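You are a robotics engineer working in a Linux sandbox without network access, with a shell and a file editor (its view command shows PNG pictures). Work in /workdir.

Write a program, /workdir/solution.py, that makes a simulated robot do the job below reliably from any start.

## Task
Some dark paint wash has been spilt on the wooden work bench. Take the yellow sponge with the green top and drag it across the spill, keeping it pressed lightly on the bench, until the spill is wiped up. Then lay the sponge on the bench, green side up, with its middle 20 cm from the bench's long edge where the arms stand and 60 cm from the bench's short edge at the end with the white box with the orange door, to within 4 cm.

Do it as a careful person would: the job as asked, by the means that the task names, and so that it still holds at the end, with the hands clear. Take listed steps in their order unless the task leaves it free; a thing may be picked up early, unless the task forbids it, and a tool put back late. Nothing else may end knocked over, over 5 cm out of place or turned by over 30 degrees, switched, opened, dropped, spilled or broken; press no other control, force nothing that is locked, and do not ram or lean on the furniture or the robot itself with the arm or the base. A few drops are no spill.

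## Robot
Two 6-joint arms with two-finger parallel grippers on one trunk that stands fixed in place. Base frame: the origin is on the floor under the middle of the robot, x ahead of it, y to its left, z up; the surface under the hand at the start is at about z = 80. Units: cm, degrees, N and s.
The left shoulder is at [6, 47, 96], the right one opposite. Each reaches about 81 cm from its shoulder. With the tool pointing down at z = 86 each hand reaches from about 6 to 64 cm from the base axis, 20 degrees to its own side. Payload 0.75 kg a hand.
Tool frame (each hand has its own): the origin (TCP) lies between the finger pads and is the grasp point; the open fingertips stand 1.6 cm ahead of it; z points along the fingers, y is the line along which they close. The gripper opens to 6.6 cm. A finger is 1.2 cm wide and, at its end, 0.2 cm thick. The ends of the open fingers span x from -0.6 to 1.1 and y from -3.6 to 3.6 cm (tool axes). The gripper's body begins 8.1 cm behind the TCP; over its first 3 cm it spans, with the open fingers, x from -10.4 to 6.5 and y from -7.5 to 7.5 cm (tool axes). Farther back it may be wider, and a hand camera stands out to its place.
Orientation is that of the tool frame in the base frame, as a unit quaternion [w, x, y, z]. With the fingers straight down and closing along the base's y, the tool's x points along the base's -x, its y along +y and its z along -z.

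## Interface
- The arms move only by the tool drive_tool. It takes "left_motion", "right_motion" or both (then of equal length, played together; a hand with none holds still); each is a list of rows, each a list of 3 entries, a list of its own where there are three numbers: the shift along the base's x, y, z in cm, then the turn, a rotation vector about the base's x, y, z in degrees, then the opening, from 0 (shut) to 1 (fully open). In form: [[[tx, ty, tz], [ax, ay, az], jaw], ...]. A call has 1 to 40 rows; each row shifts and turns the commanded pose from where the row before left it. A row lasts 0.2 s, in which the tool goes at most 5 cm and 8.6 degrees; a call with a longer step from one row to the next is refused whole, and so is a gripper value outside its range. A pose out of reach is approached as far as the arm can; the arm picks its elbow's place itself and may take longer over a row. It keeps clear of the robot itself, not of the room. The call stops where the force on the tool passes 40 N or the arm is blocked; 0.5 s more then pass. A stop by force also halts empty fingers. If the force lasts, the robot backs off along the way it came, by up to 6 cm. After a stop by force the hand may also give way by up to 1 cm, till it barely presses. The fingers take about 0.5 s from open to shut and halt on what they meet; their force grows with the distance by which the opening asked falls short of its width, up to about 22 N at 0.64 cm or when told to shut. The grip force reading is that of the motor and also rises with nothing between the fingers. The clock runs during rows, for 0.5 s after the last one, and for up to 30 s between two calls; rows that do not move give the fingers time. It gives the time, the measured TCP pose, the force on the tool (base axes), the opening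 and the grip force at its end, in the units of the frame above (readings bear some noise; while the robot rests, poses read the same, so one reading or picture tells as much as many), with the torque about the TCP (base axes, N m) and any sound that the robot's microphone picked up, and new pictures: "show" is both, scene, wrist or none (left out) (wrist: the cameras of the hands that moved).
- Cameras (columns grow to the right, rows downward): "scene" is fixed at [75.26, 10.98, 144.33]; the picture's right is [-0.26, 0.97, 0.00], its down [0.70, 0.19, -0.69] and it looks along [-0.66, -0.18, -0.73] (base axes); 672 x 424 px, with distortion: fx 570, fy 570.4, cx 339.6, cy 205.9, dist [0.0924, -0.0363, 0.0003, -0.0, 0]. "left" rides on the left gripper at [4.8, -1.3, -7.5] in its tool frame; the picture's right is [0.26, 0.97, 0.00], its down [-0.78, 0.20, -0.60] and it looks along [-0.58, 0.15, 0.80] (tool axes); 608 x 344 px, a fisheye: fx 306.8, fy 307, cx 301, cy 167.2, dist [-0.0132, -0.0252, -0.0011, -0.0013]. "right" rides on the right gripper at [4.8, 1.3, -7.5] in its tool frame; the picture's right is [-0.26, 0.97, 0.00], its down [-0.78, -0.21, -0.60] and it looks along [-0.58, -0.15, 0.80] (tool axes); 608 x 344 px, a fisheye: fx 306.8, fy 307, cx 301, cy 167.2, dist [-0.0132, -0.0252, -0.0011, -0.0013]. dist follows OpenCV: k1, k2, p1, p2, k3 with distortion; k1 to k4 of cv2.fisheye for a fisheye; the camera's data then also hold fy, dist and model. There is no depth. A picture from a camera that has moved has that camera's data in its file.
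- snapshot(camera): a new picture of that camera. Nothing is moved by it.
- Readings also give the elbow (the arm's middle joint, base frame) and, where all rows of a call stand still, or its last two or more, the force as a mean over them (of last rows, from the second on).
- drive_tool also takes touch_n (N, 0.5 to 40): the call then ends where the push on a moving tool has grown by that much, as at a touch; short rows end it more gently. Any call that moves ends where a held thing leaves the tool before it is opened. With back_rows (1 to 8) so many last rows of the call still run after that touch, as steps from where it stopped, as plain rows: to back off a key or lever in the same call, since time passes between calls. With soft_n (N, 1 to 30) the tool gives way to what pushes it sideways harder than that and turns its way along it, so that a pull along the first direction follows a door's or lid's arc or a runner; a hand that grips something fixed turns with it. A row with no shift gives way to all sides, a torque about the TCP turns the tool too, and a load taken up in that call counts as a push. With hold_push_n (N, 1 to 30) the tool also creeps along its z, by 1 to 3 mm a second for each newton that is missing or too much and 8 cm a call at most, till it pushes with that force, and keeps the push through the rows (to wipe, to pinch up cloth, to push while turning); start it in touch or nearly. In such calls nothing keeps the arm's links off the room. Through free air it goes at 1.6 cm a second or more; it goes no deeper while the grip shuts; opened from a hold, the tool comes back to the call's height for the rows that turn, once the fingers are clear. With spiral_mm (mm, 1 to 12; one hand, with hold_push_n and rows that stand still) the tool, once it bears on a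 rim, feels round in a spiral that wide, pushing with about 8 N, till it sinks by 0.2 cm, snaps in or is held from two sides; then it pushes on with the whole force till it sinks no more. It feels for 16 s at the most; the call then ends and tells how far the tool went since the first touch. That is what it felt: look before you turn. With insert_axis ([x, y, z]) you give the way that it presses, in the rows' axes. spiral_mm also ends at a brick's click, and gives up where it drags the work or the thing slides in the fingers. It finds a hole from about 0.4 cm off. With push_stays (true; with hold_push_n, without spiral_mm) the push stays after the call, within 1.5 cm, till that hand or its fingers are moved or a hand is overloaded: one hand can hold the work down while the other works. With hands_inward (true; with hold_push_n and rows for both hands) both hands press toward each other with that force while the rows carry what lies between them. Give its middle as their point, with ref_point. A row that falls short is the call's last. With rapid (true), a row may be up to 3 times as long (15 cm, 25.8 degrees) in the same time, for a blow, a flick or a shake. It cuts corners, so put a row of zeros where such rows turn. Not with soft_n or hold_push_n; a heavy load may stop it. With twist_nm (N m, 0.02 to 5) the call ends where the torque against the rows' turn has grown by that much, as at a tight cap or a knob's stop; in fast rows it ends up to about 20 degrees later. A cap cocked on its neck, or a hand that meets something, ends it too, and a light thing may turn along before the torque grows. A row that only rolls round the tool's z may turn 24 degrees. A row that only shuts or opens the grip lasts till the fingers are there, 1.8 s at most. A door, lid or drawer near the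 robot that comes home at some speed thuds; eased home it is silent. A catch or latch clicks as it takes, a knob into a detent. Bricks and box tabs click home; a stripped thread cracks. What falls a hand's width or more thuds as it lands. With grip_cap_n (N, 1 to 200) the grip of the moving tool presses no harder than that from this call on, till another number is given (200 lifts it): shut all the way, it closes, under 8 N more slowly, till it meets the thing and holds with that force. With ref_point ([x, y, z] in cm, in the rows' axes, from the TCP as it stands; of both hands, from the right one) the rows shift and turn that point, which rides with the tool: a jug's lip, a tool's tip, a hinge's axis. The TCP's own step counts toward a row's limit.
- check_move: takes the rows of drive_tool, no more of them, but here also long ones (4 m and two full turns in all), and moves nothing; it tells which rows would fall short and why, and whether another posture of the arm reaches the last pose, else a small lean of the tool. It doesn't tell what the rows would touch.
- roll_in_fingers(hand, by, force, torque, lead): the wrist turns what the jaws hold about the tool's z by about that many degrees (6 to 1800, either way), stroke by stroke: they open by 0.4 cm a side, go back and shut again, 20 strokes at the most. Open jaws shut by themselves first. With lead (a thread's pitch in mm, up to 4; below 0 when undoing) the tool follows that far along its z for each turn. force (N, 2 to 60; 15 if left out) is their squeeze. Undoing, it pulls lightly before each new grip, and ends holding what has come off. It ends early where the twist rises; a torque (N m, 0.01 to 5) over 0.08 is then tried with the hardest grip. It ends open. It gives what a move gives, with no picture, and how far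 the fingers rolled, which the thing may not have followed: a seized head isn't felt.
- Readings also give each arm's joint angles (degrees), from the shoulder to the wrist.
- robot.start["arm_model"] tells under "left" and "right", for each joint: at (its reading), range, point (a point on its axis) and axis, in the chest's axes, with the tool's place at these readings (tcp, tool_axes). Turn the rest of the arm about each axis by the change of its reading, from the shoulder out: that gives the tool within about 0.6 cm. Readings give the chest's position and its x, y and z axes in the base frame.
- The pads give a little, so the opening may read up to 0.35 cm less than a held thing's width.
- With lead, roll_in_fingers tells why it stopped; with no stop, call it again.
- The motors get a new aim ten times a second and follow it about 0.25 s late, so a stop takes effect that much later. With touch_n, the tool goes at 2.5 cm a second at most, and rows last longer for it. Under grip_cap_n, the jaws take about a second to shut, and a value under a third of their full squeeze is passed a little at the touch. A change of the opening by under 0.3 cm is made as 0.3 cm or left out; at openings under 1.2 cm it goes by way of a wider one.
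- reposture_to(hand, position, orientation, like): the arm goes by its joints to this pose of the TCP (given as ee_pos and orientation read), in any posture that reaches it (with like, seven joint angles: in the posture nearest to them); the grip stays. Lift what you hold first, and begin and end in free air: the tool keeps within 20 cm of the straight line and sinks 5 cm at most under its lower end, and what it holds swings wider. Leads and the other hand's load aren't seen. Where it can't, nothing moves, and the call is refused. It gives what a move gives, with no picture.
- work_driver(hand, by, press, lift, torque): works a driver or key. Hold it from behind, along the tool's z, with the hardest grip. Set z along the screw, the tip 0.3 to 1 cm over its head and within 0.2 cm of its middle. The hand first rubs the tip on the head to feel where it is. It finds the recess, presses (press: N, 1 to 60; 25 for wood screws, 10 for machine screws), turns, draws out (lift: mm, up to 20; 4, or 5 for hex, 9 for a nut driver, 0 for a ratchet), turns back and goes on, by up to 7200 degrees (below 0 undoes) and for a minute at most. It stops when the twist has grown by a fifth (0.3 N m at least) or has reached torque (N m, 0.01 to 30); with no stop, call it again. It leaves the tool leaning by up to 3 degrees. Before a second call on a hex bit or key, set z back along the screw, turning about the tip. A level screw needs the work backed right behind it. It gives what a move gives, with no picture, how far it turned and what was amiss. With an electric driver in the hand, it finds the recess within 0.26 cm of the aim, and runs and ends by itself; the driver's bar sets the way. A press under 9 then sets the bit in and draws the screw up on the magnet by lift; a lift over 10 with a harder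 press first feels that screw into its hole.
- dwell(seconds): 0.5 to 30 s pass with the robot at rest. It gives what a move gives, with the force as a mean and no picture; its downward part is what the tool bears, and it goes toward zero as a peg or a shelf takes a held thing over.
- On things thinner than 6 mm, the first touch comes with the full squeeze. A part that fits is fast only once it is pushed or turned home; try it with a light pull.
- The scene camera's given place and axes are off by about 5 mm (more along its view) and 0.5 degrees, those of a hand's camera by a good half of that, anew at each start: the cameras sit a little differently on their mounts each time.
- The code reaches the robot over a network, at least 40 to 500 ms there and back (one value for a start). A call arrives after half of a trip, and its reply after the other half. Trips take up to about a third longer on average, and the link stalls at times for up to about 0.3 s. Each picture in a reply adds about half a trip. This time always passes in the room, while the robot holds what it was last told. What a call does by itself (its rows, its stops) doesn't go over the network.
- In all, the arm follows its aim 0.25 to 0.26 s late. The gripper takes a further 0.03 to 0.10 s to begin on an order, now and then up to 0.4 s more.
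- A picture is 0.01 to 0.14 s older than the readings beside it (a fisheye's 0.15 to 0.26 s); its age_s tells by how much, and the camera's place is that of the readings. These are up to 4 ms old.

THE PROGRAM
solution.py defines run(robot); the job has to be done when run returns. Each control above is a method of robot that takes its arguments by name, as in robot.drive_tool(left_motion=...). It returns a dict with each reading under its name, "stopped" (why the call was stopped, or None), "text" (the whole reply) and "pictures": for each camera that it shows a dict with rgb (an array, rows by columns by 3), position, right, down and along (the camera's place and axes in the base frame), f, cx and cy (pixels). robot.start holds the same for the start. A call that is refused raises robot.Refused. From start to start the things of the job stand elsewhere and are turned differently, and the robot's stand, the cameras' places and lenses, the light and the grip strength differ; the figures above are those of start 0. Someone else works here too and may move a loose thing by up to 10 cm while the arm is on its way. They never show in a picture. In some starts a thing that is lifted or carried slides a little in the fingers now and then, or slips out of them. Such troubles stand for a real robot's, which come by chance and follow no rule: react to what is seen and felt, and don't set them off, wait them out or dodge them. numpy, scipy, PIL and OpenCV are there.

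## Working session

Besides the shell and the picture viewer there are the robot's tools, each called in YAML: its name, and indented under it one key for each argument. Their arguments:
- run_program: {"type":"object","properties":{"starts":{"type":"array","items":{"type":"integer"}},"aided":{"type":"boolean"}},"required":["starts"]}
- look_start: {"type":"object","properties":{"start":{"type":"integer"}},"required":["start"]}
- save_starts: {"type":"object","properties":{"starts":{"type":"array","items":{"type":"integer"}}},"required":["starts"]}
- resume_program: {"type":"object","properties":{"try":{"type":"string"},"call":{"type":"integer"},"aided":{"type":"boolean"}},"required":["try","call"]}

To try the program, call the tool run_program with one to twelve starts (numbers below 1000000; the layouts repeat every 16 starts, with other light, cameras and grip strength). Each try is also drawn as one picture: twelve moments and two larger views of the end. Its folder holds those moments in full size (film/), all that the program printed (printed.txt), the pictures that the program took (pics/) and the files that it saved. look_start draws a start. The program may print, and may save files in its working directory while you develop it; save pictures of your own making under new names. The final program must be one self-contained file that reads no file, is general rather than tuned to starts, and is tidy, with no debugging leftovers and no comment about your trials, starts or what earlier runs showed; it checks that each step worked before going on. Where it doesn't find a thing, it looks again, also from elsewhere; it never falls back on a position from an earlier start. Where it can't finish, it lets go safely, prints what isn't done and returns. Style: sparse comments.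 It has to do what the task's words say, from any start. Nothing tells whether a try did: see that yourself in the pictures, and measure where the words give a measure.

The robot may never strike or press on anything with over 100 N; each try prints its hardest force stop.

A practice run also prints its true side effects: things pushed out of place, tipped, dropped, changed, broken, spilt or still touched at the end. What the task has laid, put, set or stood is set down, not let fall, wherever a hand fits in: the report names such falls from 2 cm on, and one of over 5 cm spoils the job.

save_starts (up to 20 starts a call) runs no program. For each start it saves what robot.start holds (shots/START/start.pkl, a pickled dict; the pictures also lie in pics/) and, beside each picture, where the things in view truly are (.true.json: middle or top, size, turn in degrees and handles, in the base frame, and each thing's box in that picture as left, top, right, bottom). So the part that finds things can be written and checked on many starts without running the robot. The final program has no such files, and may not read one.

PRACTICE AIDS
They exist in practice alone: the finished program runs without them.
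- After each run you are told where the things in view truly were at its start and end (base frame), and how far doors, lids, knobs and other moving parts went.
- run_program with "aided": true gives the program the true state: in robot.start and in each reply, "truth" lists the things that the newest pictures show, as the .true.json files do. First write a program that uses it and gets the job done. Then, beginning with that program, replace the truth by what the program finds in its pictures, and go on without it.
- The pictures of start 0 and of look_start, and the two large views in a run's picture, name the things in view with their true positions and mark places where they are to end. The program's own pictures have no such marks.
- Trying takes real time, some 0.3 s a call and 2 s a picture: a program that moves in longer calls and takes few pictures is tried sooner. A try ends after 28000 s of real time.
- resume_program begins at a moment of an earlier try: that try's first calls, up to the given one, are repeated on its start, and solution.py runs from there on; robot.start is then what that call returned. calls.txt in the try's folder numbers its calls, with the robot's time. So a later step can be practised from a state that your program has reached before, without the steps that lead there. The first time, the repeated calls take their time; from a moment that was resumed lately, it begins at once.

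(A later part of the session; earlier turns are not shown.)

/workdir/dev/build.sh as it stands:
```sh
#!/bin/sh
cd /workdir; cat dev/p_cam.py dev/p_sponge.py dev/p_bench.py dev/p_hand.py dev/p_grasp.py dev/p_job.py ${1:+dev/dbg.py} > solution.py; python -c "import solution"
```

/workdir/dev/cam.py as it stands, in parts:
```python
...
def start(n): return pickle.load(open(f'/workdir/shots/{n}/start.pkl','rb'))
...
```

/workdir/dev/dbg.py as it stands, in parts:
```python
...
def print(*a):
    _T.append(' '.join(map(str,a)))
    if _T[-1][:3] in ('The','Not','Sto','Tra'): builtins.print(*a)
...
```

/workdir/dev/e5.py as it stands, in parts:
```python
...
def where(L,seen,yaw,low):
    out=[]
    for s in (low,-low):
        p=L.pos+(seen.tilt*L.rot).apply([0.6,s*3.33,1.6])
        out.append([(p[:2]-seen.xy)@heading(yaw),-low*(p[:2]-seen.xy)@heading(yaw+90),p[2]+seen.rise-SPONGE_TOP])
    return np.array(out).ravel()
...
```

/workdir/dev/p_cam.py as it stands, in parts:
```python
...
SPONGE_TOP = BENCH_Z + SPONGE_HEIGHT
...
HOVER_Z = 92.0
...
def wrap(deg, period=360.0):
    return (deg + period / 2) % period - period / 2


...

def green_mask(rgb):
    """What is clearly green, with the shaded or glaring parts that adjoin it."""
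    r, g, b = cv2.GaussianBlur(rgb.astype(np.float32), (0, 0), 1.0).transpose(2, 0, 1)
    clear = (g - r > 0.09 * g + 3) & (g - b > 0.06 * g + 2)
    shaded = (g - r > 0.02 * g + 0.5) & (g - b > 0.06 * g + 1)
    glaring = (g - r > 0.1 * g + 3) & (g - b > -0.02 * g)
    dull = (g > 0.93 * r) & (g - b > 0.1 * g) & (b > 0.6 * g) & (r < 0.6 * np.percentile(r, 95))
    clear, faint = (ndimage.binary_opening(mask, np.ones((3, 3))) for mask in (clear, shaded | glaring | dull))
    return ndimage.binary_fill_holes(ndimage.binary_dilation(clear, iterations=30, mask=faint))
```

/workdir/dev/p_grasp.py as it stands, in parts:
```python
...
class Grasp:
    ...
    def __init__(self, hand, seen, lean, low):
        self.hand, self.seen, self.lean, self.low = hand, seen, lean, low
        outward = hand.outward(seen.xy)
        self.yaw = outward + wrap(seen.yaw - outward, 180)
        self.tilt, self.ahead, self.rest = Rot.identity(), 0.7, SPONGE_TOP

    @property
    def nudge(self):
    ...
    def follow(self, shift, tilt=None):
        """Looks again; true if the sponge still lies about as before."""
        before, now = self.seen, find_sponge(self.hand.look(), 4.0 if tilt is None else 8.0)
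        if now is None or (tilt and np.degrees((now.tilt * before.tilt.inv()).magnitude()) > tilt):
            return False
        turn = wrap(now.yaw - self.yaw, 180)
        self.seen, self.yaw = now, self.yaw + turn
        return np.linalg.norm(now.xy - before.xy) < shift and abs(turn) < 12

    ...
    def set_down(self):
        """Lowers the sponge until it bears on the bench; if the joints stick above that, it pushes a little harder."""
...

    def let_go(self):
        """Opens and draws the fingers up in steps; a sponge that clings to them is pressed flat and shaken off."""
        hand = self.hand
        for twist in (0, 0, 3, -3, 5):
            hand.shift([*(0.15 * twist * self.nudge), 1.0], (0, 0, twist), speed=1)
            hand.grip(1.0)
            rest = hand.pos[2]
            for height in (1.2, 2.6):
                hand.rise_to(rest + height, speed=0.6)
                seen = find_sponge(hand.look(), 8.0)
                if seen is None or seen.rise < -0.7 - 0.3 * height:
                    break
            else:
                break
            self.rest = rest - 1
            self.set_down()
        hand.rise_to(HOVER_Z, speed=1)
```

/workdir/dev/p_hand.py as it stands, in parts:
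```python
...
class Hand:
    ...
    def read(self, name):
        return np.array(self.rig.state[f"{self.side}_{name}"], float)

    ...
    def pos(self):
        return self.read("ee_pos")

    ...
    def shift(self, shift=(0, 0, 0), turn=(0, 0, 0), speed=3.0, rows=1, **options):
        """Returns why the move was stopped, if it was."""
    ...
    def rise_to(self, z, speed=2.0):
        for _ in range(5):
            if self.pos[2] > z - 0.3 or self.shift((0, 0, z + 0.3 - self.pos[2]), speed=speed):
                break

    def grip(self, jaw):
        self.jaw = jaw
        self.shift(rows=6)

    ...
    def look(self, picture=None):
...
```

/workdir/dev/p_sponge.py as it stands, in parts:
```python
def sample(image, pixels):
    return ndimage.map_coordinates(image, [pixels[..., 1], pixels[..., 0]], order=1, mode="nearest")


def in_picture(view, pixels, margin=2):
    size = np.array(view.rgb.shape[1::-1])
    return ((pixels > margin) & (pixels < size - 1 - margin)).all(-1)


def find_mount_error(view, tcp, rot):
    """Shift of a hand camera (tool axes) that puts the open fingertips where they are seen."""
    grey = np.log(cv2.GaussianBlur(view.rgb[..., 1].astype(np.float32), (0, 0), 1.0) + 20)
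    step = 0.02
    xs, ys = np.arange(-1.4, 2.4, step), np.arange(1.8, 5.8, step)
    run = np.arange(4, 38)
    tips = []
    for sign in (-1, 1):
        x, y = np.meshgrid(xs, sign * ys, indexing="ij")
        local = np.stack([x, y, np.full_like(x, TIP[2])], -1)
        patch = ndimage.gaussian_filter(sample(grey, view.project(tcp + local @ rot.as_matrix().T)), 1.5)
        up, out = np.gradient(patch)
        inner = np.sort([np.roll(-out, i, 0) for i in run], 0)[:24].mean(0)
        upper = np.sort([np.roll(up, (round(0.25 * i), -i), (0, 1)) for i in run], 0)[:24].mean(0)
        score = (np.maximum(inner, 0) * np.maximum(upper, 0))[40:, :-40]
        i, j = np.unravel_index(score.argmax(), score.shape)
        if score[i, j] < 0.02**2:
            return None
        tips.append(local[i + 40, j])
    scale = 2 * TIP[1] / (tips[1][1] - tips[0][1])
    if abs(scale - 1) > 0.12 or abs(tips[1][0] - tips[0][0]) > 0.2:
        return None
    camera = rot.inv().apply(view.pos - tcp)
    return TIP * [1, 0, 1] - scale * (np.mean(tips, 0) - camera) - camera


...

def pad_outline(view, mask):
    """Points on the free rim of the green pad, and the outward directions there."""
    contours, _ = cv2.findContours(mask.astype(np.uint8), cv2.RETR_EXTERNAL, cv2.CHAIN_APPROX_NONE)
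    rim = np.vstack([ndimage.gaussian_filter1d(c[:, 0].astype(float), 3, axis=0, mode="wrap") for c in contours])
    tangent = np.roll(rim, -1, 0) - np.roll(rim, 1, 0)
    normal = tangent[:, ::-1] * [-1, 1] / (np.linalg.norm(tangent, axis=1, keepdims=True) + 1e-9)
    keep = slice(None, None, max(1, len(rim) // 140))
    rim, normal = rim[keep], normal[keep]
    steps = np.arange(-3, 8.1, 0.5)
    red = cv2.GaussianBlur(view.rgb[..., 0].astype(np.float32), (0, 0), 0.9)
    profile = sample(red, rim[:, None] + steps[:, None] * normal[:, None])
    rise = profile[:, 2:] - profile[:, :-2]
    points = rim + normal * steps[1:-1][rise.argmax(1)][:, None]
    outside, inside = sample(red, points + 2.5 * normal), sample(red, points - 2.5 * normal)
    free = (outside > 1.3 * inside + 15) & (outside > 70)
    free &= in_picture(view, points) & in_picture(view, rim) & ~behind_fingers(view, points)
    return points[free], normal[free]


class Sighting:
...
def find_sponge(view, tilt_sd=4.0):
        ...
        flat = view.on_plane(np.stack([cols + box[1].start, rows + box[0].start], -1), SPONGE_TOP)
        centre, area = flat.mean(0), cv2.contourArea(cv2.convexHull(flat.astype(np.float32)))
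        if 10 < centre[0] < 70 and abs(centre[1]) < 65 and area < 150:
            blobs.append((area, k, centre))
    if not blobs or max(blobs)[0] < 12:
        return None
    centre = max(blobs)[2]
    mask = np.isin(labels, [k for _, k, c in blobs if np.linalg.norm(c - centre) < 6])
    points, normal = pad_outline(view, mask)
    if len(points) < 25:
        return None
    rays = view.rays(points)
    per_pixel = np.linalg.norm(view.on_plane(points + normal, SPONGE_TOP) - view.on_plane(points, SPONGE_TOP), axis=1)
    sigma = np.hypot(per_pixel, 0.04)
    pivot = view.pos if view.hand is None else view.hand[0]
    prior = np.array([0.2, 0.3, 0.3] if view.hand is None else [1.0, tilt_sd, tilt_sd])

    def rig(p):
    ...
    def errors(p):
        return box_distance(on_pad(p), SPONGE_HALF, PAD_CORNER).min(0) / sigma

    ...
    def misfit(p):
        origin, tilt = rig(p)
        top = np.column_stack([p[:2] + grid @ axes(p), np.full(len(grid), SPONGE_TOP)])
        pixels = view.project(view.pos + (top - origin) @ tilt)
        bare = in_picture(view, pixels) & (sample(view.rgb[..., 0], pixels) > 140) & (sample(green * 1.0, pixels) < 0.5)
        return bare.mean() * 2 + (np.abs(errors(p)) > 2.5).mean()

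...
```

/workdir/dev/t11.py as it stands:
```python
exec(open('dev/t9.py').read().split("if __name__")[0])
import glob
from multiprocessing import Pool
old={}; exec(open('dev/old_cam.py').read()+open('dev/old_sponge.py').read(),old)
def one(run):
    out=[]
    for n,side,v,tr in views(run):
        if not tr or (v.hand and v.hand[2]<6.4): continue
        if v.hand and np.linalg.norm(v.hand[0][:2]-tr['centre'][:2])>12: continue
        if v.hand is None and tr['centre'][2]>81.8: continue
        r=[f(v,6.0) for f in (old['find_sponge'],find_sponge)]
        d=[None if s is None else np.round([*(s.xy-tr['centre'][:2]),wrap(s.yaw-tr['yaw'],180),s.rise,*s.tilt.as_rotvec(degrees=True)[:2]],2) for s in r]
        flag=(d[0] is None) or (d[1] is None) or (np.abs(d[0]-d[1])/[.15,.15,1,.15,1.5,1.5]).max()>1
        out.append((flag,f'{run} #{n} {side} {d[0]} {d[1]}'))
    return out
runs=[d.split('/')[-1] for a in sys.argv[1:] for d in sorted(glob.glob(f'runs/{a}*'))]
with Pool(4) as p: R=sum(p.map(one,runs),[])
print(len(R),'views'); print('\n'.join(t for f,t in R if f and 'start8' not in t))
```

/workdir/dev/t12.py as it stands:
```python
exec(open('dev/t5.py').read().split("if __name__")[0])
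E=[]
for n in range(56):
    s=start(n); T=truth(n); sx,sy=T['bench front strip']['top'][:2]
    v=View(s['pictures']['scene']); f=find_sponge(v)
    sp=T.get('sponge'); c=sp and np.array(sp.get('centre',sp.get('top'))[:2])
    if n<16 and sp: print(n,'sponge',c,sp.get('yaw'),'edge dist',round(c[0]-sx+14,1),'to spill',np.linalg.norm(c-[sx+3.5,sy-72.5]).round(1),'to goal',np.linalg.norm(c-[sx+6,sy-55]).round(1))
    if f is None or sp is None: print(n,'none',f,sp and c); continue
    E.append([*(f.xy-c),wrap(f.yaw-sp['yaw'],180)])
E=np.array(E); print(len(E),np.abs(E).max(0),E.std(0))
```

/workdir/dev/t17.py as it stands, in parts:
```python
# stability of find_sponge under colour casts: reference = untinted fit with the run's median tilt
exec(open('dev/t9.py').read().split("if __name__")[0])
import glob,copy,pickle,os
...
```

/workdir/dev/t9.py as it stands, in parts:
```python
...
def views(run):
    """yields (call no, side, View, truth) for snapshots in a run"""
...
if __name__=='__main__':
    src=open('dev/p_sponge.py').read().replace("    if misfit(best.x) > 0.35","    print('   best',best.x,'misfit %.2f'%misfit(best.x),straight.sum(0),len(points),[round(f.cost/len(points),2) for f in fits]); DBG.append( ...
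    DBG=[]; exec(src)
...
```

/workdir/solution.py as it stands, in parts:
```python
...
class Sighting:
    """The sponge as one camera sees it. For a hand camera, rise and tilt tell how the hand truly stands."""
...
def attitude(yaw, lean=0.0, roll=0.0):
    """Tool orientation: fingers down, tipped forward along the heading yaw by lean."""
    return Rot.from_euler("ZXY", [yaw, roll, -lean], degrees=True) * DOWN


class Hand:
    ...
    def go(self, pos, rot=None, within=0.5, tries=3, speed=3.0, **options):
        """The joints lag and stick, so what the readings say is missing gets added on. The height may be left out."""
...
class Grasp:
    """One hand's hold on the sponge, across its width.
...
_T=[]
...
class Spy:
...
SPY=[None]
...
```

```bash
cd /workdir; cat > dev/t18.py <<'EOF'
import sys; sys.path.insert(0,'dev')
from cam import start,truth
for f in ('p_cam','p_sponge','p_hand','p_bench'): exec(open(f'dev/{f}.py').read())
np.set_printoptions(precision=2,suppress=True,linewidth=200)
R=[]
for n in range(56):
    s=start(n)
    for side in ('left','right'):
        rgb=s['pictures'][side]['rgb'].astype(float)
        m=(rgb.max(-1)<245)&(rgb[...,0]>175)&(rgb[...,0]>1.05*rgb[...,2]); m[200:]=0
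        if m.sum()<3000: continue
        c=rgb[m]; R.append((np.median(c[:,0]/c[:,1]),np.median(c[:,2]/c[:,1]),n,side=='right'))
R=np.array(R); print(len(R)); print(np.percentile(R[:,:2],[0,5,25,50,75,95,100],0).T)
print(R[np.argsort(-R[:,0])[:8]]); print(R[np.isin(R[:,2],(36,32,29))])
EOF
python dev/t18.py; python dev/t9.py 017_start36 22 42 48 50 96 126
```

```text
110
[[1.04 1.06 1.11 1.14 1.16 1.26 1.36]
 [0.68 0.74 0.82 0.87 0.89 0.92 0.94]]
[[ 1.36  0.68 17.    0.  ]
 [ 1.35  0.7  49.    0.  ]
 [ 1.33  0.79 43.    1.  ]
 [ 1.28  0.73 54.    0.  ]
 [ 1.27  0.82 49.    1.  ]
 [ 1.26  0.78 46.    1.  ]
 [ 1.26  0.73 53.    0.  ]
 [ 1.26  0.8  28.    1.  ]]
[[ 1.23  0.75 29.    0.  ]
 [ 1.12  0.89 29.    1.  ]
 [ 1.17  0.84 32.    0.  ]
 [ 1.04  0.93 32.    1.  ]
 [ 1.12  0.87 36.    0.  ]
 [ 1.19  0.88 36.    1.  ]]
22 right ([29.6, 5.1, 81.6], 39.0)
   blobs [(50, array([29.02,  4.25]))]
   best [29.65  5.03 36.7  -0.05 -2.16 -1.95] misfit 0.13 [53 20] 94 [np.float64(0.32), np.float64(0.32), np.float64(0.32), np.float64(0.32)]
   <__main__.Sighting object at 0x7f0226912900>
42 right ([29.6, 5.1, 81.6], 39.0)
   blobs [(50, array([29.19,  4.47]))]
   best [29.54  5.13 36.85 -0.02 -1.71 -1.85] misfit 0.00 [49 24] 89 [np.float64(0.1), np.float64(0.1), np.float64(0.1), np.float64(0.1)]
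   <__main__.Sighting object at 0x7f0226947890>
48 right ([29.1, 6.4, 81.6], 39.0)
   blobs [(54, array([27.61,  5.56]))]
   best [28.94  6.42 36.36 -0.08 -1.91 -1.95] misfit 0.13 [38 27] 83 [np.float64(0.21), np.float64(0.21), np.float64(0.21), np.float64(0.21)]
   <__main__.Sighting object at 0x7f0226947250>
50 right ([28.9, 6.7, 81.6], 39.0)
   blobs [(54, array([27.4 ,  5.84]))]
   best [28.69  6.73 36.1  -0.08 -1.96 -2.08] misfit 0.17 [39 29] 92 [np.float64(0.43), np.float64(0.43), np.float64(0.43), np.float64(0.43)]
   <__main__.Sighting object at 0x7f0225f2c510>
96 right ([41.5, 5.2, 83.2], 58.0)
   blobs [(103, array([41.4 ,  5.12]))]
   best [ 41.35   4.99 173.17  -1.51 -24.78 -10.42] misfit 0.44 [23 13] 67 [np.float64(2.89), np.float64(2.89), np.float64(2.89), np.float64(2.1)]
   None
126 right ([41.4, 5.2, 82.7], 56.0)
   blobs [(92, array([40.9 ,  4.62]))]
   best [41.34  5.21 53.63 -1.32 -1.32 -1.04] misfit 0.05 [25 15] 63 [np.float64(1.9), np.float64(0.25), np.float64(1.72), np.float64(3.11)]
   <__main__.Sighting object at 0x7f0225f2c510>
```

View /workdir/dev/m.jpg

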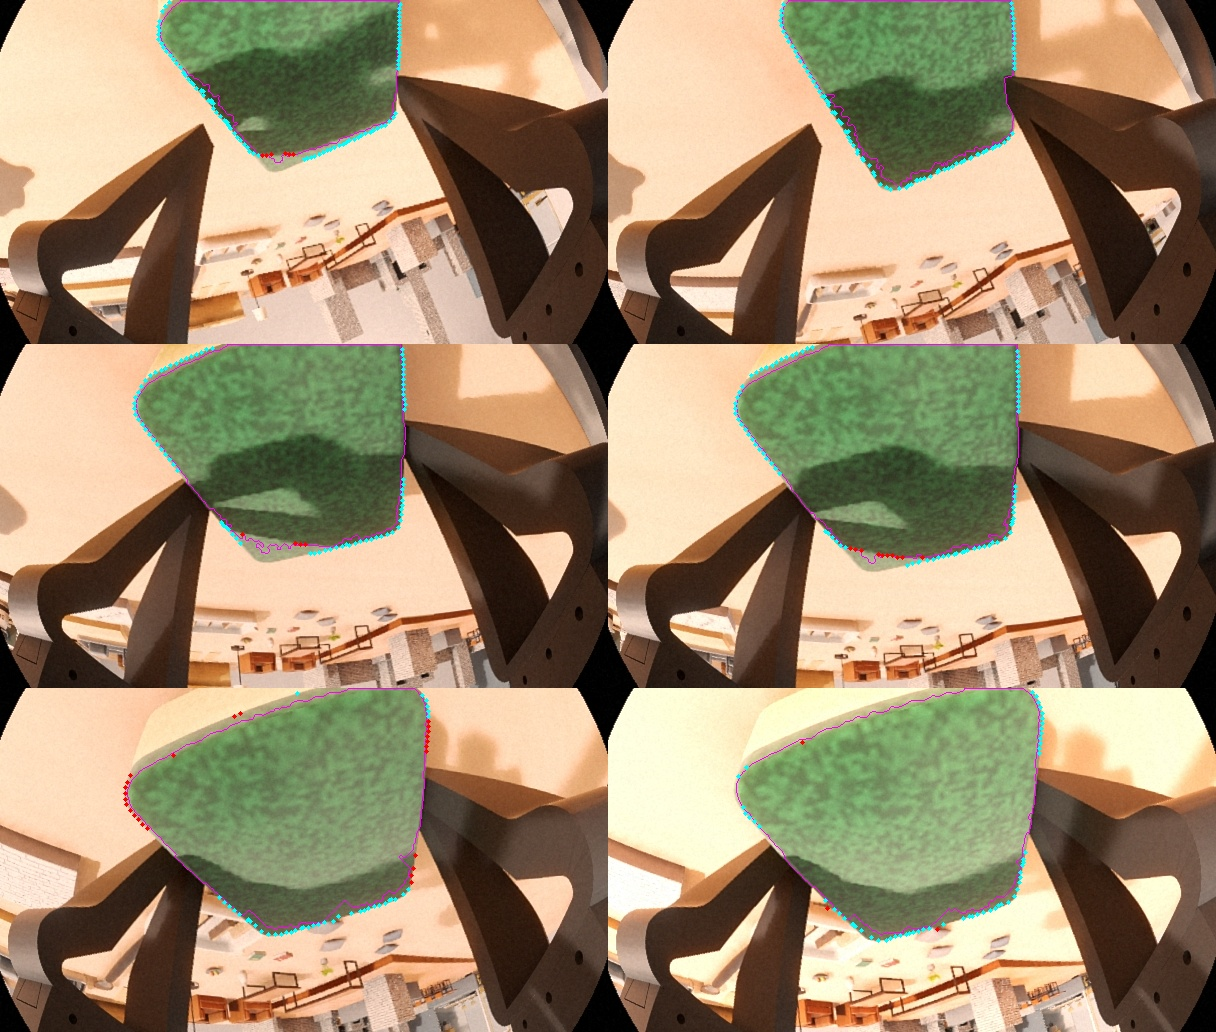

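```bash
cd /workdir; sed -i 's/r < 0.6 \* np.percentile(r, 95)/r < 0.78 * np.percentile(r, 95)/' dev/p_cam.py; python dev/t17.py 017 015_start2[469] 015_start3[0345]; cat > dev/t19.py <<'EOF'
exec(open('dev/t9.py').read().split("if __name__")[0])
CASTS=((1,1,1),(1.08,1,0.92),(0.92,1,1.08),(0.95,1,0.92),(1.05,1,1.08))
src=open('dev/p_sponge.py').read().replace("    if misfit(best.x) > 0.35","    print('   best',best.x,'misfit %.2f'%misfit(best.x),straight.sum(0),len(points),[round(float(f.cost)/len(points),2) for f in fits]); DBG.append((points,errors(best.x)))\n    if misfit(best.x) > 0.35")
DBG=[]; exec(src); L=[]
for spec in sys.argv[1:]:
    run,n0,k=spec.split(':')
    for n,side,v,tr in views(run):
        if n==int(n0):
            v.rgb=np.where(v.rgb>=253,v.rgb,np.clip(v.rgb*np.array(CASTS[int(k)]),0,255)).astype(np.uint8)
            print(spec,tr and (tr['centre'],tr['yaw'])); DBG.clear(); s=find_sponge(v,8.0)
            im=v.rgb[...,::-1].copy(); g=green_mask(v.rgb); im[g^ndimage.binary_erosion(g)]=(255,0,255)
            if DBG:
                for p,e in zip(*DBG[0]): cv2.circle(im,tuple(np.round(p).astype(int).tolist()),2,(0,0,255) if abs(e)>2.5 else (255,255,0),-1)
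            L.append(im[:260,80:500]); break
while len(L)%3: L.append(0*L[0])
cv2.imwrite('dev/m.jpg',np.vstack([np.hstack(L[i:i+3]) for i in range(0,len(L),3)]))
EOF
python dev/t19.py 017_start31:32:4 017_start32:14:3 017_start32:31:2 017_start39:27:4 017_start39:29:1 017_start40:31:4 015_start29:38:4 015_start30:33:4 017_start36:42:1
```

```text
104 views
(1, 1, 1) | none   0 tilt>3   1 xy>.5   3 rise>.4   0 | none   0 tilt>3   0 xy>.5   2 rise>.4   0
(1.08, 1, 0.92) | none   6 tilt>3   1 xy>.5   2 rise>.4   0 | none   5 tilt>3   1 xy>.5   3 rise>.4   0
(0.92, 1, 1.08) | none   1 tilt>3   0 xy>.5   2 rise>.4   1 | none   1 tilt>3   0 xy>.5   2 rise>.4   1
(0.95, 1, 0.92) | none   4 tilt>3   0 xy>.5   1 rise>.4   1 | none   4 tilt>3   0 xy>.5   1 rise>.4   1
(1.05, 1, 1.08) | none  14 tilt>3   3 xy>.5   2 rise>.4   0 | none  12 tilt>3   1 xy>.5   2 rise>.4   0
[('017_start28', 30, 4), ('017_start31', 32, 4), ('017_start32', 14, 3), ('017_start32', 16, 3), ('017_start32', 31, 2), ('017_start32', 31, 3), ('017_start32', 31, 4), ('017_start36', 20, 1), ('017_start36', 22, 1), ('017_start36', 27, 1), ('017_start36', 40, 1), ('017_start36', 42, 1), ('017_start39', 27, 4), ('017_start39', 29, 4), ('017_start40', 31, 1), ('017_start40', 31, 4), ('017_start42', 31, 4), ('017_start42', 33, 4), ('015_start29', 36, 4), ('015_start29', 38, 4), ('015_start29', 40, 4), ('015_start30', 25, 3), ('015_start30', 33, 4), ('015_start35', 37, 4)]
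017_start31:32:4 ([34.5, 10.0, 81.6], -10.0)
   best [ 34.61  11.2  172.9    0.26  -0.02  -2.66] misfit 0.46 [13 29] 54 [0.11, 0.11, 0.96, 0.96]
017_start32:14:3 ([39.5, 5.1, 81.6], 42.0)
017_start32:31:2 ([38.6, 6.3, 81.6], 41.0)
   best [38.76  5.77 41.38 -0.26 -1.25 -1.38] misfit 0.44 [12 26] 63 [1.8, 0.81, 0.81, 0.81]
017_start39:27:4 ([30.5, 0.4, 81.6], 14.0)
   best [29.69  1.05 18.19 -0.03  0.1   0.5 ] misfit 0.61 [21 23] 62 [0.14, 1.56, 0.14, 0.14]
017_start39:29:1 ([30.4, 0.7, 81.6], 15.0)
   best [29.75  1.35 18.4   0.03  0.51  0.05] misfit 0.33 [20 33] 69 [0.03, 0.03, 0.03, 0.03]
017_start40:31:4 ([46.8, 21.8, 81.6], 98.0)
   best [47.58 23.42  3.59  0.15 -2.03  1.91] misfit 0.48 [51  5] 88 [0.97, 0.94, 0.94, 1.01]
015_start29:38:4 ([40.8, 7.7, 81.6], -47.0)
   best [ 41.13   8.43 136.53   0.15   0.95  -3.31] misfit 0.42 [12 30] 51 [0.58, 1.55, 0.58, 0.08]
015_start30:33:4 ([44.4, 8.9, 81.6], -162.0)
   best [43.96  7.83 15.45 -0.24 -0.3   2.17] misfit 0.44 [18 46] 86 [0.16, 0.16, 0.72, 1.24]
017_start36:42:1 ([29.6, 5.1, 81.6], 39.0)
   best [29.47  5.21 37.2  -0.1  -0.12 -0.89] misfit 0.03 [28  1] 40 [0.12, 0.12, 0.12, 0.12]
```

View /workdir/dev/m.jpg

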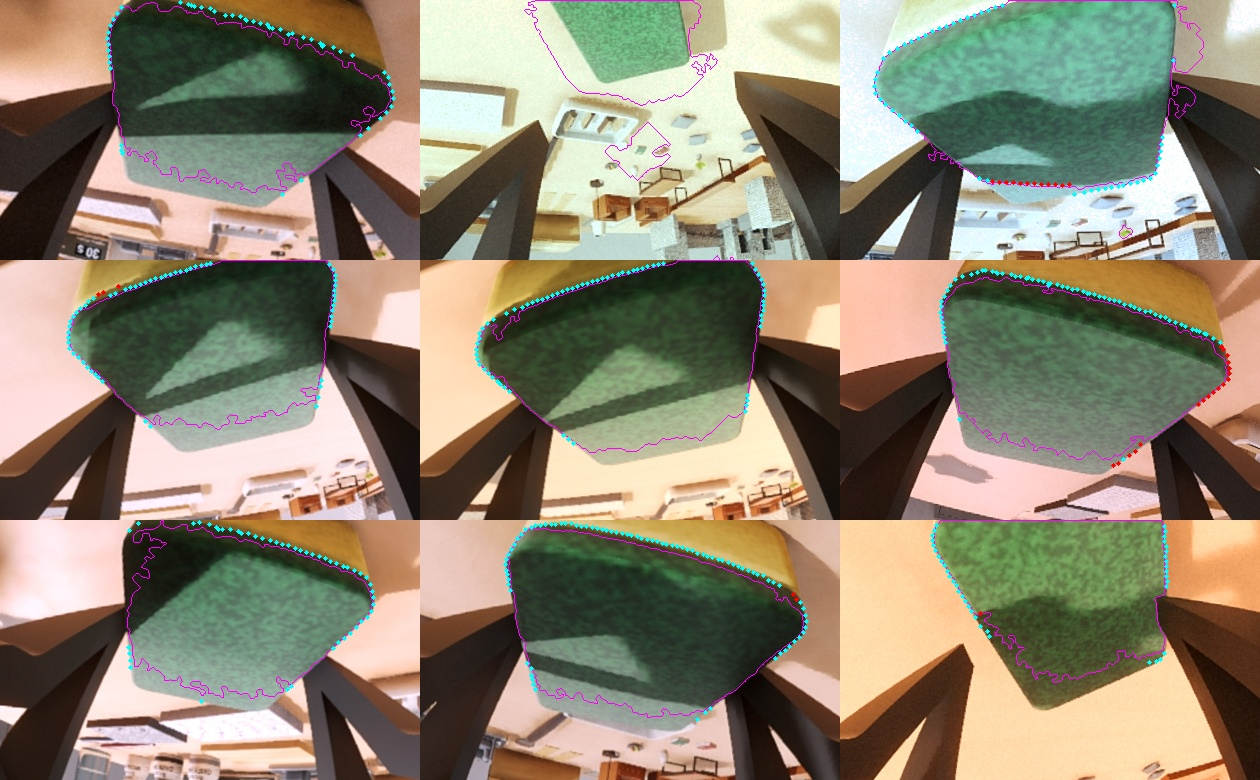

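```bash
cd /workdir; python - <<'EOF'
s=open('dev/p_sponge.py').read()
s=s.replace('''    free = (outside > 1.3 * inside + 15) & (outside > 70)
''','''    free = (outside > 1.3 * inside + 15) & (outside > 70) & (sample(warm, points + 2.5 * normal) > 0.5)
''')
s=s.replace("def pad_outline(view, mask):","def pad_outline(view, mask, warm):")
s=s.replace("    points, normal = pad_outline(view, mask)\n","""    r, g, b = blurred(view.rgb)
    wood = (r > 140) & ((r > 1.1 * g) | (r > 225)) & ~green
    points, normal = pad_outline(view, mask, (r > g) | (b < 0.65 * g) | wood)
""")
s=s.replace("""        bare = in_picture(view, pixels) & (sample(view.rgb[..., 0], pixels) > 140) & (sample(green * 1.0, pixels) < 0.5)
""","""        bare = in_picture(view, pixels) & (sample(wood, pixels) > 0.5)
""")
s=s.replace('''    return ndimage.map_coordinates(image, [pixels[..., 1], pixels[..., 0]], order=1, mode="nearest")''','''    return ndimage.map_coordinates(image, [pixels[..., 1], pixels[..., 0]], float, order=1, mode="nearest")''')
s=s.replace("    red = cv2.GaussianBlur(view.rgb[..., 0].astype(np.float32), (0, 0), 0.9)\n","    red = blurred(view.rgb)[0]\n")
s=s.replace("np.log(cv2.GaussianBlur(view.rgb[..., 1].astype(np.float32), (0, 0), 1.0) + 20)","np.log(blurred(view.rgb)[1] + 20)")
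open('dev/p_sponge.py','w').write(s)
s=open('dev/p_cam.py').read()
s=s.replace('''def green_mask(rgb):''','''def blurred(rgb):
    """The red, green and blue planes, with less grain."""
    return cv2.GaussianBlur(rgb.astype(np.float32), (0, 0), 1.0).transpose(2, 0, 1)


def green_mask(rgb):''')
s=s.replace("    r, g, b = cv2.GaussianBlur(rgb.astype(np.float32), (0, 0), 1.0).transpose(2, 0, 1)\n","    r, g, b = blurred(rgb)\n")
open('dev/p_cam.py','w').write(s)
EOF
python dev/t17.py 017 015_start2[469] 015_start3[0345]; python dev/t11.py 012 013 015 017; python dev/t12.py | tail -1
```

```text
104 views
(1, 1, 1) | none   0 tilt>3   1 xy>.5   3 rise>.4   0 | none   0 tilt>3   0 xy>.5   2 rise>.4   0
(1.08, 1, 0.92) | none   6 tilt>3   1 xy>.5   2 rise>.4   0 | none   4 tilt>3   2 xy>.5   4 rise>.4   0
(0.92, 1, 1.08) | none   1 tilt>3   0 xy>.5   2 rise>.4   1 | none  10 tilt>3   1 xy>.5   3 rise>.4   1
(0.95, 1, 0.92) | none   4 tilt>3   0 xy>.5   1 rise>.4   1 | none   5 tilt>3   1 xy>.5   2 rise>.4   1
(1.05, 1, 1.08) | none  14 tilt>3   3 xy>.5   2 rise>.4   0 | none   1 tilt>3   0 xy>.5   2 rise>.4   0
[('017_start32', 14, 3), ('017_start32', 16, 3), ('017_start32', 31, 3), ('017_start36', 20, 1), ('017_start36', 22, 1), ('017_start36', 27, 1), ('017_start36', 40, 1), ('017_start36', 42, 1), ('017_start38', 14, 2), ('017_start38', 20, 2), ('017_start38', 22, 2), ('017_start38', 28, 2), ('015_start24', 23, 2), ('015_start29', 30, 1), ('015_start29', 40, 4), ('015_start30', 20, 2), ('015_start30', 20, 3), ('015_start30', 25, 2), ('015_start30', 25, 3), ('015_start33', 14, 2), ('015_start33', 20, 2), ('015_start33', 20, 3), ('015_start33', 22, 2), ('015_start34', 20, 2)]
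769 views
012_start11 #0 left None None
012_start13 #19 left None None
012_start15 #0 left [-1.03  0.14 -0.36  0.05  2.31 -1.78] [-1.3   0.06 -0.35  0.01  2.12 -1.27]
012_start9 #0 left None None
013_start11 #0 left None None
013_start11 #14 left [-0.12  1.    3.81  0.26  2.16 -3.08] [ 0.04  1.01  3.73  0.22  2.19 -3.71]
013_start17 #19 left None None
013_start21 #31 left [-0.06 -0.18 -1.77  0.06 -0.5   1.34] [-0.31 -0.27 -1.83  0.2   0.79  2.65]
013_start22 #0 left None None
013_start24 #20 left None None
013_start24 #139 left None None
013_start24 #141 left None None
013_start24 #143 left None None
013_start25 #0 left None None
013_start25 #10 scene [  1.88  -0.96 -89.03  -0.     0.    -0.  ] [-0.1  -0.15  0.62  0.    0.   -0.  ]
013_start25 #72 scene None [-0.12  0.03 -0.79  0.04 -0.1   0.03]
015_start25 #0 left None None
015_start25 #10 scene [  1.87  -0.96 -89.17   0.     0.    -0.  ] [-0.1  -0.15  0.62  0.    0.   -0.  ]
015_start26 #0 left None [ 0.27 -0.56 -1.66  0.24 -2.1   0.3 ]
015_start27 #0 left None None
015_start28 #27 left [-0.03 -0.31  1.92 -0.17  0.05  0.64] [-0.2  -0.22  1.82 -0.11  0.36  1.24]
015_start35 #0 left [-0.26 -0.63  0.25 -0.25  3.64 -0.29] [-0.45 -0.64  0.32 -0.22  3.61  0.23]
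017_start25 #0 left None None
017_start25 #11 scene [  1.86  -0.96 -89.49   0.     0.    -0.  ] [-0.1  -0.15  0.58  0.    0.   -0.  ]
017_start27 #0 left None None
017_start36 #22 right [ 0.57 -0.27 -2.7   0.18 -6.29 -8.72] [ 0.02 -0.05 -2.37 -0.07 -1.77 -1.6 ]
017_start36 #48 right [-0.11 -0.02 -2.35 -0.04 -2.77 -4.76] [-0.17  0.03 -2.6  -0.08 -1.69 -1.61]
017_start36 #50 right [-0.14 -0.04 -2.37 -0.05 -4.52 -6.83] [-0.22  0.05 -2.9  -0.08 -1.65 -1.65]
017_start36 #96 right None None
017_start36 #106 right None [-0.05 -0.03 -1.96 -1.29 -1.06 -1.95]
017_start36 #126 right None [-0.08 -0.03 -2.39 -1.32 -1.54 -1.17]
017_start36 #137 right None None
017_start36 #155 right None None
017_start36 #157 right None None
017_start36 #159 right None None
017_start41 #22 left None None
56 [1.61 1.69 0.84] [0.52 0.47 0.39]
```

```bash
cd /workdir; sed -i 's/((r > 1.1 \* g) | (r > 225))/((r > 1.1 * g) | (r > 0.85 * np.percentile(r, 95)))/; s/(r > g) | (b < 0.65 \* g) | wood/(r > 0.93 * g) | (b < 0.65 * g) | wood/' dev/p_sponge.py; python dev/t17.py 017 015_start2[469] 015_start3[0345]; python dev/t11.py 012 013 015 017 | grep -v "None None"; python dev/t12.py | tail -1
```

```text
104 views
(1, 1, 1) | none   0 tilt>3   1 xy>.5   3 rise>.4   0 | none   0 tilt>3   0 xy>.5   2 rise>.4   0
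(1.08, 1, 0.92) | none   6 tilt>3   1 xy>.5   2 rise>.4   0 | none   4 tilt>3   2 xy>.5   4 rise>.4   0
(0.92, 1, 1.08) | none   1 tilt>3   0 xy>.5   2 rise>.4   1 | none   0 tilt>3   0 xy>.5   2 rise>.4   1
(0.95, 1, 0.92) | none   4 tilt>3   0 xy>.5   1 rise>.4   1 | none   4 tilt>3   0 xy>.5   1 rise>.4   1
(1.05, 1, 1.08) | none  14 tilt>3   3 xy>.5   2 rise>.4   0 | none   1 tilt>3   1 xy>.5   2 rise>.4   0
[('017_start32', 14, 3), ('017_start32', 16, 3), ('017_start32', 31, 3), ('017_start36', 20, 1), ('017_start36', 22, 1), ('017_start36', 27, 1), ('017_start36', 40, 1), ('017_start36', 42, 1), ('017_start39', 29, 4), ('015_start29', 30, 1), ('015_start29', 40, 4), ('015_start30', 25, 3)]
769 views
012_start15 #0 left [-1.03  0.14 -0.36  0.05  2.31 -1.78] [-1.3   0.06 -0.35  0.01  2.12 -1.27]
013_start11 #14 left [-0.12  1.    3.81  0.26  2.16 -3.08] [ 0.04  1.01  3.73  0.22  2.19 -3.71]
013_start21 #31 left [-0.06 -0.18 -1.77  0.06 -0.5   1.34] [-0.32 -0.27 -1.82  0.2   0.79  2.68]
013_start25 #10 scene [  1.88  -0.96 -89.03  -0.     0.    -0.  ] [-0.1  -0.15  0.62  0.    0.   -0.  ]
013_start25 #72 scene None [-0.12  0.03 -0.79  0.04 -0.1   0.03]
015_start25 #10 scene [  1.87  -0.96 -89.17   0.     0.    -0.  ] [-0.1  -0.15  0.62  0.    0.   -0.  ]
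015_start26 #0 left None [ 0.27 -0.56 -1.66  0.24 -2.1   0.3 ]
015_start35 #0 left [-0.26 -0.63  0.25 -0.25  3.64 -0.29] [-0.45 -0.64  0.32 -0.22  3.61  0.23]
017_start25 #11 scene [  1.86  -0.96 -89.49   0.     0.    -0.  ] [-0.1  -0.15  0.58  0.    0.   -0.  ]
017_start36 #22 right [ 0.57 -0.27 -2.7   0.18 -6.29 -8.72] [ 0.02 -0.05 -2.35 -0.07 -1.77 -1.6 ]
017_start36 #48 right [-0.11 -0.02 -2.35 -0.04 -2.77 -4.76] [-0.17  0.03 -2.6  -0.08 -1.69 -1.61]
017_start36 #50 right [-0.14 -0.04 -2.37 -0.05 -4.52 -6.83] [-0.22  0.05 -2.9  -0.08 -1.65 -1.65]
017_start36 #106 right None [-0.05 -0.03 -1.96 -1.29 -1.06 -1.95]
017_start36 #126 right None [-0.08 -0.03 -2.39 -1.32 -1.54 -1.17]
56 [1.61 1.69 0.84] [0.52 0.47 0.39]
```

```bash
cd /workdir; python - <<'EOF'
s=open('dev/p_cam.py').read()
a=s.index("    dull = ")
s=s[:a]+'''    dull = (g > 0.93 * r) & (g - b > 0.1 * g) & (b > 0.6 * g)
    faint = (shaded | glaring | dull) & (r < 0.8 * np.percentile(r, 95))
    clear, faint = (ndimage.binary_opening(mask, np.ones((3, 3))) for mask in (clear, faint))
    return ndimage.binary_fill_holes(ndimage.binary_dilation(clear, iterations=30, mask=faint))
'''
open('dev/p_cam.py','w').write(s)
s=open('dev/p_grasp.py').read()
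s=s.replace('''        self.tilt, self.ahead, self.rest = Rot.identity(), 0.7, SPONGE_TOP
''','''        self.tilt, self.ahead, self.rest = Rot.identity(), 0.7, SPONGE_TOP
        self.tilts = []
''')
s=s.replace('''        turn = wrap(now.yaw - self.yaw, 180)
''','''        self.tilts.append(now.tilt.as_rotvec())
        now.tilt = Rot.from_rotvec(np.median(self.tilts, 0))
        turn = wrap(now.yaw - self.yaw, 180)
''')
a=s.index("    def let_go(self):")
s=s[:a]+'''    def draw_up(self):
        """Lifts the open fingers in steps. Tells whether the sponge was left lying, and whether it came along."""
        hand = self.hand
        rest, before = hand.pos[2], green_mask(hand.look().rgb)
        for height in (1.2, 2.6):
            hand.rise_to(rest + height, speed=0.6)
            view = hand.look()
            seen, green = find_sponge(view, 8.0), green_mask(view.rgb)
            if seen is None or seen.rise < -0.7 - 0.3 * height:
                self.rest = rest - 1
                return False, (green & before).sum() > 0.85 * (green | before).sum()
        return True, False

    def let_go(self):
        """A sponge that jams between the open fingers is pressed flat, squared by a new grip and freed just clear."""
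        hand = self.hand
        hand.shift((0, 0, 1.0), speed=1)
        for _ in range(5):
            hand.grip(1.0)
            lying, jammed = self.draw_up()
            if lying:
                break
            self.set_down()
            hand.shift((0, 0, 1.0), speed=1)
            if jammed:
                hand.grip(0.0)
                hand.rise_to(hand.pos[2] + 0.7, speed=0.4)
        hand.grip(1.0)
        hand.rise_to(HOVER_Z, speed=1)
'''
open('dev/p_grasp.py','w').write(s)
EOF
python dev/t17.py 017 015_start2[469] 015_start3[0345]; python dev/t12.py | tail -1
python - <<'EOF'
import sys; exec(open('/workdir/dev/t9.py').read().split("if __name__")[0])
import re
for run in ['017_start36','013_start24','017_start25','017_start27','017_start39','017_start40']:
    t=open(f'runs/{run}/trace.txt').read(); V={n:(v,tr) for n,s,v,tr in views(run)}
    for blk in t.split('> let_go')[1:]:
        N=list(map(int,re.findall(r'#(\d+) see hand',blk.split('< let_go')[0]))); G=[green_mask(V[n][0].rgb) for n in N]
        print(run,[(n,round(V[n][0].hand[0][2],1),V[n][1] and V[n][1]['centre'][2]) for n in N],[round((a&b).sum()/(a|b).sum(),2) for a,b in zip(G,G[1:])])
EOF
```

```text
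104 views
(1, 1, 1) | none   0 tilt>3   1 xy>.5   3 rise>.4   0 | none   0 tilt>3   0 xy>.5   2 rise>.4   0
(1.08, 1, 0.92) | none   6 tilt>3   1 xy>.5   2 rise>.4   0 | none   4 tilt>3   1 xy>.5   3 rise>.4   0
(0.92, 1, 1.08) | none   1 tilt>3   0 xy>.5   2 rise>.4   1 | none   0 tilt>3   0 xy>.5   2 rise>.4   1
(0.95, 1, 0.92) | none   4 tilt>3   0 xy>.5   1 rise>.4   1 | none   0 tilt>3   0 xy>.5   2 rise>.4   0
(1.05, 1, 1.08) | none  14 tilt>3   3 xy>.5   2 rise>.4   0 | none   1 tilt>3   1 xy>.5   2 rise>.4   0
[('017_start36', 20, 1), ('017_start36', 22, 1), ('017_start36', 27, 1), ('017_start36', 40, 1), ('017_start36', 42, 1), ('017_start39', 29, 4), ('015_start29', 40, 4)]
56 [1.58 1.7  0.82] [0.51 0.47 0.39]
017_start36 [(27, np.float64(86.7), 81.6), (29, np.float64(88.2), 81.6)] [np.float64(0.73)]
017_start36 [(96, np.float64(84.1), 83.2), (106, np.float64(83.5), 82.6), (116, np.float64(83.7), 82.9), (126, np.float64(83.5), 82.7), (137, np.float64(83.9), 83.1)] [np.float64(0.97), np.float64(0.94), np.float64(0.93), np.float64(0.95)]
013_start24 [(57, np.float64(85.5), 81.6), (59, np.float64(86.9), 81.6)] [np.float64(0.75)]
013_start24 [(97, np.float64(84.7), 83.1), (105, np.float64(85.1), 84.3), (113, np.float64(85.2), 84.5), (121, np.float64(85.0), 84.2), (128, np.float64(84.8), 84.1)] [np.float64(0.74), np.float64(0.94), np.float64(0.98), np.float64(0.92)]
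017_start25 [(74, np.float64(83.6), 81.6), (76, np.float64(85.0), 81.6)] [np.float64(0.58)]
017_start27 [(81, np.float64(84.4), 81.6), (83, np.float64(85.9), 81.6)] [np.float64(0.65)]
017_start39 [(70, np.float64(84.2), 81.6), (72, np.float64(85.5), 81.6)] [np.float64(0.69)]
017_start40 [(73, np.float64(84.3), 81.6), (75, np.float64(85.8), 81.6)] [np.float64(0.62)]
```

```bash
cd /workdir; cat > dev/x2.py <<'EOF'
def run(robot):
    _T.clear(); SPY[0]=robot=Spy(robot)
    try:
        class Rig: pass
        rig=Rig(); rig.robot=robot; rig.state=dict(robot.start)
        rig.state.setdefault('arm_model',{s:{'point':[[0,0,0],[6,47*k,0]]} for s,k in (('left',1),('right',-1))})
        hand=Hand(rig,'right'); hand.jaw=0.0
        g=Grasp(hand,Sighting([41.5,5.2,56,0,0,0]),20,-1); g.rest=82.5
        g.let_go()
    except Exception: print(traceback.format_exc())
    builtins.print('\n'.join(l[:150] for l in _T))
EOF
sh dev/build.sh dbg; cat dev/x2.py >> solution.py
```

```text
(no output)
```

resume_program:
  try: "017_start36"
  call: 89
  aided: true

```text
start 36: the program ran to its end; ended at 240 s after 81 calls; force stops 0; side effects: sponge is still touched; picture: runs/019_start36/film.png
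truly, at the start (base frame, cm): sponge middle [29.6, 5.1, 81.6], turned 39.0 degrees; bench front strip top [35.0, 60.0, 80.0], turned -90.0 degrees; miniature cushion middle [51.0, 17.5, 80.4], turned -86.0 degrees; miniature log middle [52.9, 11.0, 80.7], turned -90.0 degrees; miniature log middle [53.2, 7.9, 80.7], turned -90.0 degrees; miniature log middle [53.8, 9.8, 80.7], turned -90.0 degrees; log dish middle [53.5, 8.5, 80.7], turned -90.0 degrees; miniature cushion middle [50.4, 27.4, 80.4], turned -122.0 degrees; miniature log middle [54.1, 6.2, 80.7], turned -90.0 degrees; miniature cushion middle [53.8, 21.6, 80.4], turned -55.0 degrees; miniature book middle [58.0, 13.6, 80.2], turned -55.0 degrees; grey brick panel middle [55.0, -19.5, 80.5], turned -93.0 degrees; miniature book middle [58.0, 19.0, 80.2], turned -105.0 degrees; miniature book middle [58.6, 16.3, 80.2], turned -80.0 degrees; white brick panel middle [54.5, -6.0, 80.5], turned -88.0 degrees; miniature cushion middle [53.2, 30.8, 80.4], turned -78.0 degrees
truly, at the end (base frame, cm): sponge middle [42.1, 5.5, 90.2], turned 56.0 degrees; bench front strip top [35.0, 60.0, 80.0], turned -90.0 degrees; miniature log middle [53.2, 7.9, 80.7], turned -90.0 degrees; miniature log middle [54.1, 6.2, 80.7], turned -90.0 degrees; log dish middle [53.5, 8.5, 80.7], turned -90.0 degrees; miniature log middle [52.9, 11.0, 80.7], turned -90.0 degrees; miniature log middle [53.8, 9.8, 80.7], turned -90.0 degrees; miniature cushion middle [51.0, 17.5, 80.4], turned -86.0 degrees; white brick panel middle [54.5, -6.0, 80.5], turned -88.0 degrees; miniature book middle [58.0, 13.6, 80.2], turned -55.0 degrees; miniature book middle [58.6, 16.3, 80.2], turned -80.0 degrees; miniature cushion middle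 [53.8, 21.6, 80.4], turned -55.0 degrees; miniature book middle [58.0, 19.0, 80.2], turned -105.0 degrees; miniature fruit bowl middle [63.5, 14.5, 80.4], turned -90.0 degrees; miniature cushion middle [50.4, 27.4, 80.4], turned -122.0 degrees; miniature vase middle [63.5, 18.0, 80.8], turned -90.0 degrees
, 1.6, 9.3] g 6.59 0.1 
    #57 203s rP d [0. 0. 0.] p [42.05  5.43 82.38] [56.  23.5  8.7] F [-0.1, -0.4, 11.5] g 6.56 0.2 
    #58 204s r  d [0. 0. 1.] p [42.01  5.41 82.39] [56.4 23.4  8.5] F [-5.1, -5.4, 2.2] g 6.59 0.0 
    #59 206s r  d [0. 0. 0.] p [41.98  5.38 82.66] [56.1 23.3  8.8] F [-5.6, -6.3, 6.2] g 3.1 29.6 
    #60 208s r  d [0. 0. 1.] p [41.92  5.26 82.69] [56.1 22.7  8.6] F [0.2, -0.6, -1.1] g 3.07 29.0 
    #61 209s r  d [0.   0.   0.97] p [41.7   5.04 82.73] [56.1 21.8  8.8] F [-4.3, -5.7, -4.1] g 3.07 28.5 
    #62 210s r  d [0.   0.   0.93] p [41.48  4.81 82.91] [55.9 20.6  9. ] F [-7.0, -7.9, -6.3] g 3.07 28.7 
    #63 211s r  d [0.   0.   0.75] p [41.44  4.73 83.15] [55.8 20.1  9.1] F [-3.7, -4.1, -8.6] g 3.07 28.8 
    #64 213s r  d [0. 0. 0.] p [41.55  4.84 83.62] [55.9 20.2  8.8] F [-4.7, -5.7, -6.6] g 6.59 0.2 
    #66 215s r  d [0.  0.  1.5] p [41.5   4.73 84.18] [55.7 19.4  8.9] F [-1.8, -1.5, -9.3] g 6.59 0.2 
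    #67 216s r  d [0.   0.   0.94] p [41.52  4.82 85.21] [55.7 19.4  8.9] F [-1.6, -3.0, -9.3] g 6.59 0.3 
  #68 see hand ([41.46, 4.9], 54.1, -1.8, [-1.7, -1.7]) truth ([41.6, 5.0, 83.3], 57.0, 1)
    #69 219s rP d [0. 0. 0.] p [41.83  5.12 84.3 ] [55.7 21.5  8.7] F [11.0, 14.6, 0.7] g 6.59 0.4 
    #70 221s rP d [0. 0. 0.] p [42.02  5.42 83.16] [56.1 23.4  8.8] F [5.9, 4.8, 6.6] g 6.59 0.1 
    #71 224s rP d [0. 0. 0.] p [42.01  5.37 82.39] [56.  23.4  8.6] F [2.6, 2.6, 11.3] g 6.56 0.1 
    #72 227s rP d [0. 0. 0.] p [42.01  5.37 82.38] [56.  23.5  8.6] F [1.2, 0.5, 11.5] g 6.56 0.1 
    #73 227s r  d [0. 0. 1.] p [41.98  5.35 82.4 ] [56.4 23.4  8.5] F [-2.8, -3.5, 2.2] g 6.56 0.3 
    #74 230s r  d [0. 0. 0.] p [41.89  5.27 82.55] [55.8 22.9  8.9] F [-1.5, -1.2, 6.5] g 3.1 29.2 
    #75 231s r  d [0. 0. 1.] p [41.81  5.12 82.66] [56.  22.3  9.1] F [-8.6, -10.9, -0.9] g 3.1 29.0 
    #76 232s r  d [0.   0.   0.89] p [41.73  4.99 82.7 ] [56.1 21.6  8.7] F [0.9, -0.8, -5.1] g 3.1 28.6 
    #77 233s r  d [0.   0.   0.85] p [41.54  4.8  82.81] [55.8 20.6  8.9] F [-2.9, -3.2, -5.7] g 3.1 29.3 
    #78 234s r  d [0.   0.   0.74] p [41.44  4.65 82.92] [55.8 20.   9. ] F [-2.3, -3.5, -8.4] g 3.1 28.9 
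    #79 235s r  d [0.   0.   0.63] p [41.51  4.75 83.49] [55.9 20.   8.9] F [-2.8, -4.1, -8.7] g 3.1 29.4 
    #80 237s r  d [0. 0. 0.] p [41.53  4.88 83.86] [55.8 20.2  9.1] F [-3.3, -3.0, -6.9] g 6.59 0.0 
    #81 240s r  d [0.   0.   8.44] p [41.93  5.32 92.39] [55.6 20.2  8.9] F [-4.5, -7.1, -7.8] g 6.59 0.2 
< let_go None
```

```bash
cd /workdir; python - <<'EOF'
s=open('dev/p_grasp.py').read()
a=s.index("    def let_go(self):")
s=s[:a]+'''    def let_go(self):
        """A sponge that jams between the open fingers is gripped anew and set down with the hand rolled otherwise."""
        hand = self.hand
        for roll in (0, 4, -4, None):
            hand.shift((0, 0, 1.0), speed=1)
            hand.grip(1.0)
            lying, jammed = self.draw_up()
            if lying:
                break
            if jammed:
                hand.grip(0.0)
            if jammed and roll is None:
                break
            if jammed:
                hand.go(hand.pos, attitude(self.yaw, self.lean, roll), within=0, tries=1)
            self.set_down()
        hand.grip(1.0)
        hand.rise_to(HOVER_Z, speed=1)
'''
open('dev/p_grasp.py','w').write(s)
EOF
sh dev/build.sh dbg; cat dev/x2.py >> solution.py
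```

```text
(no output)
```

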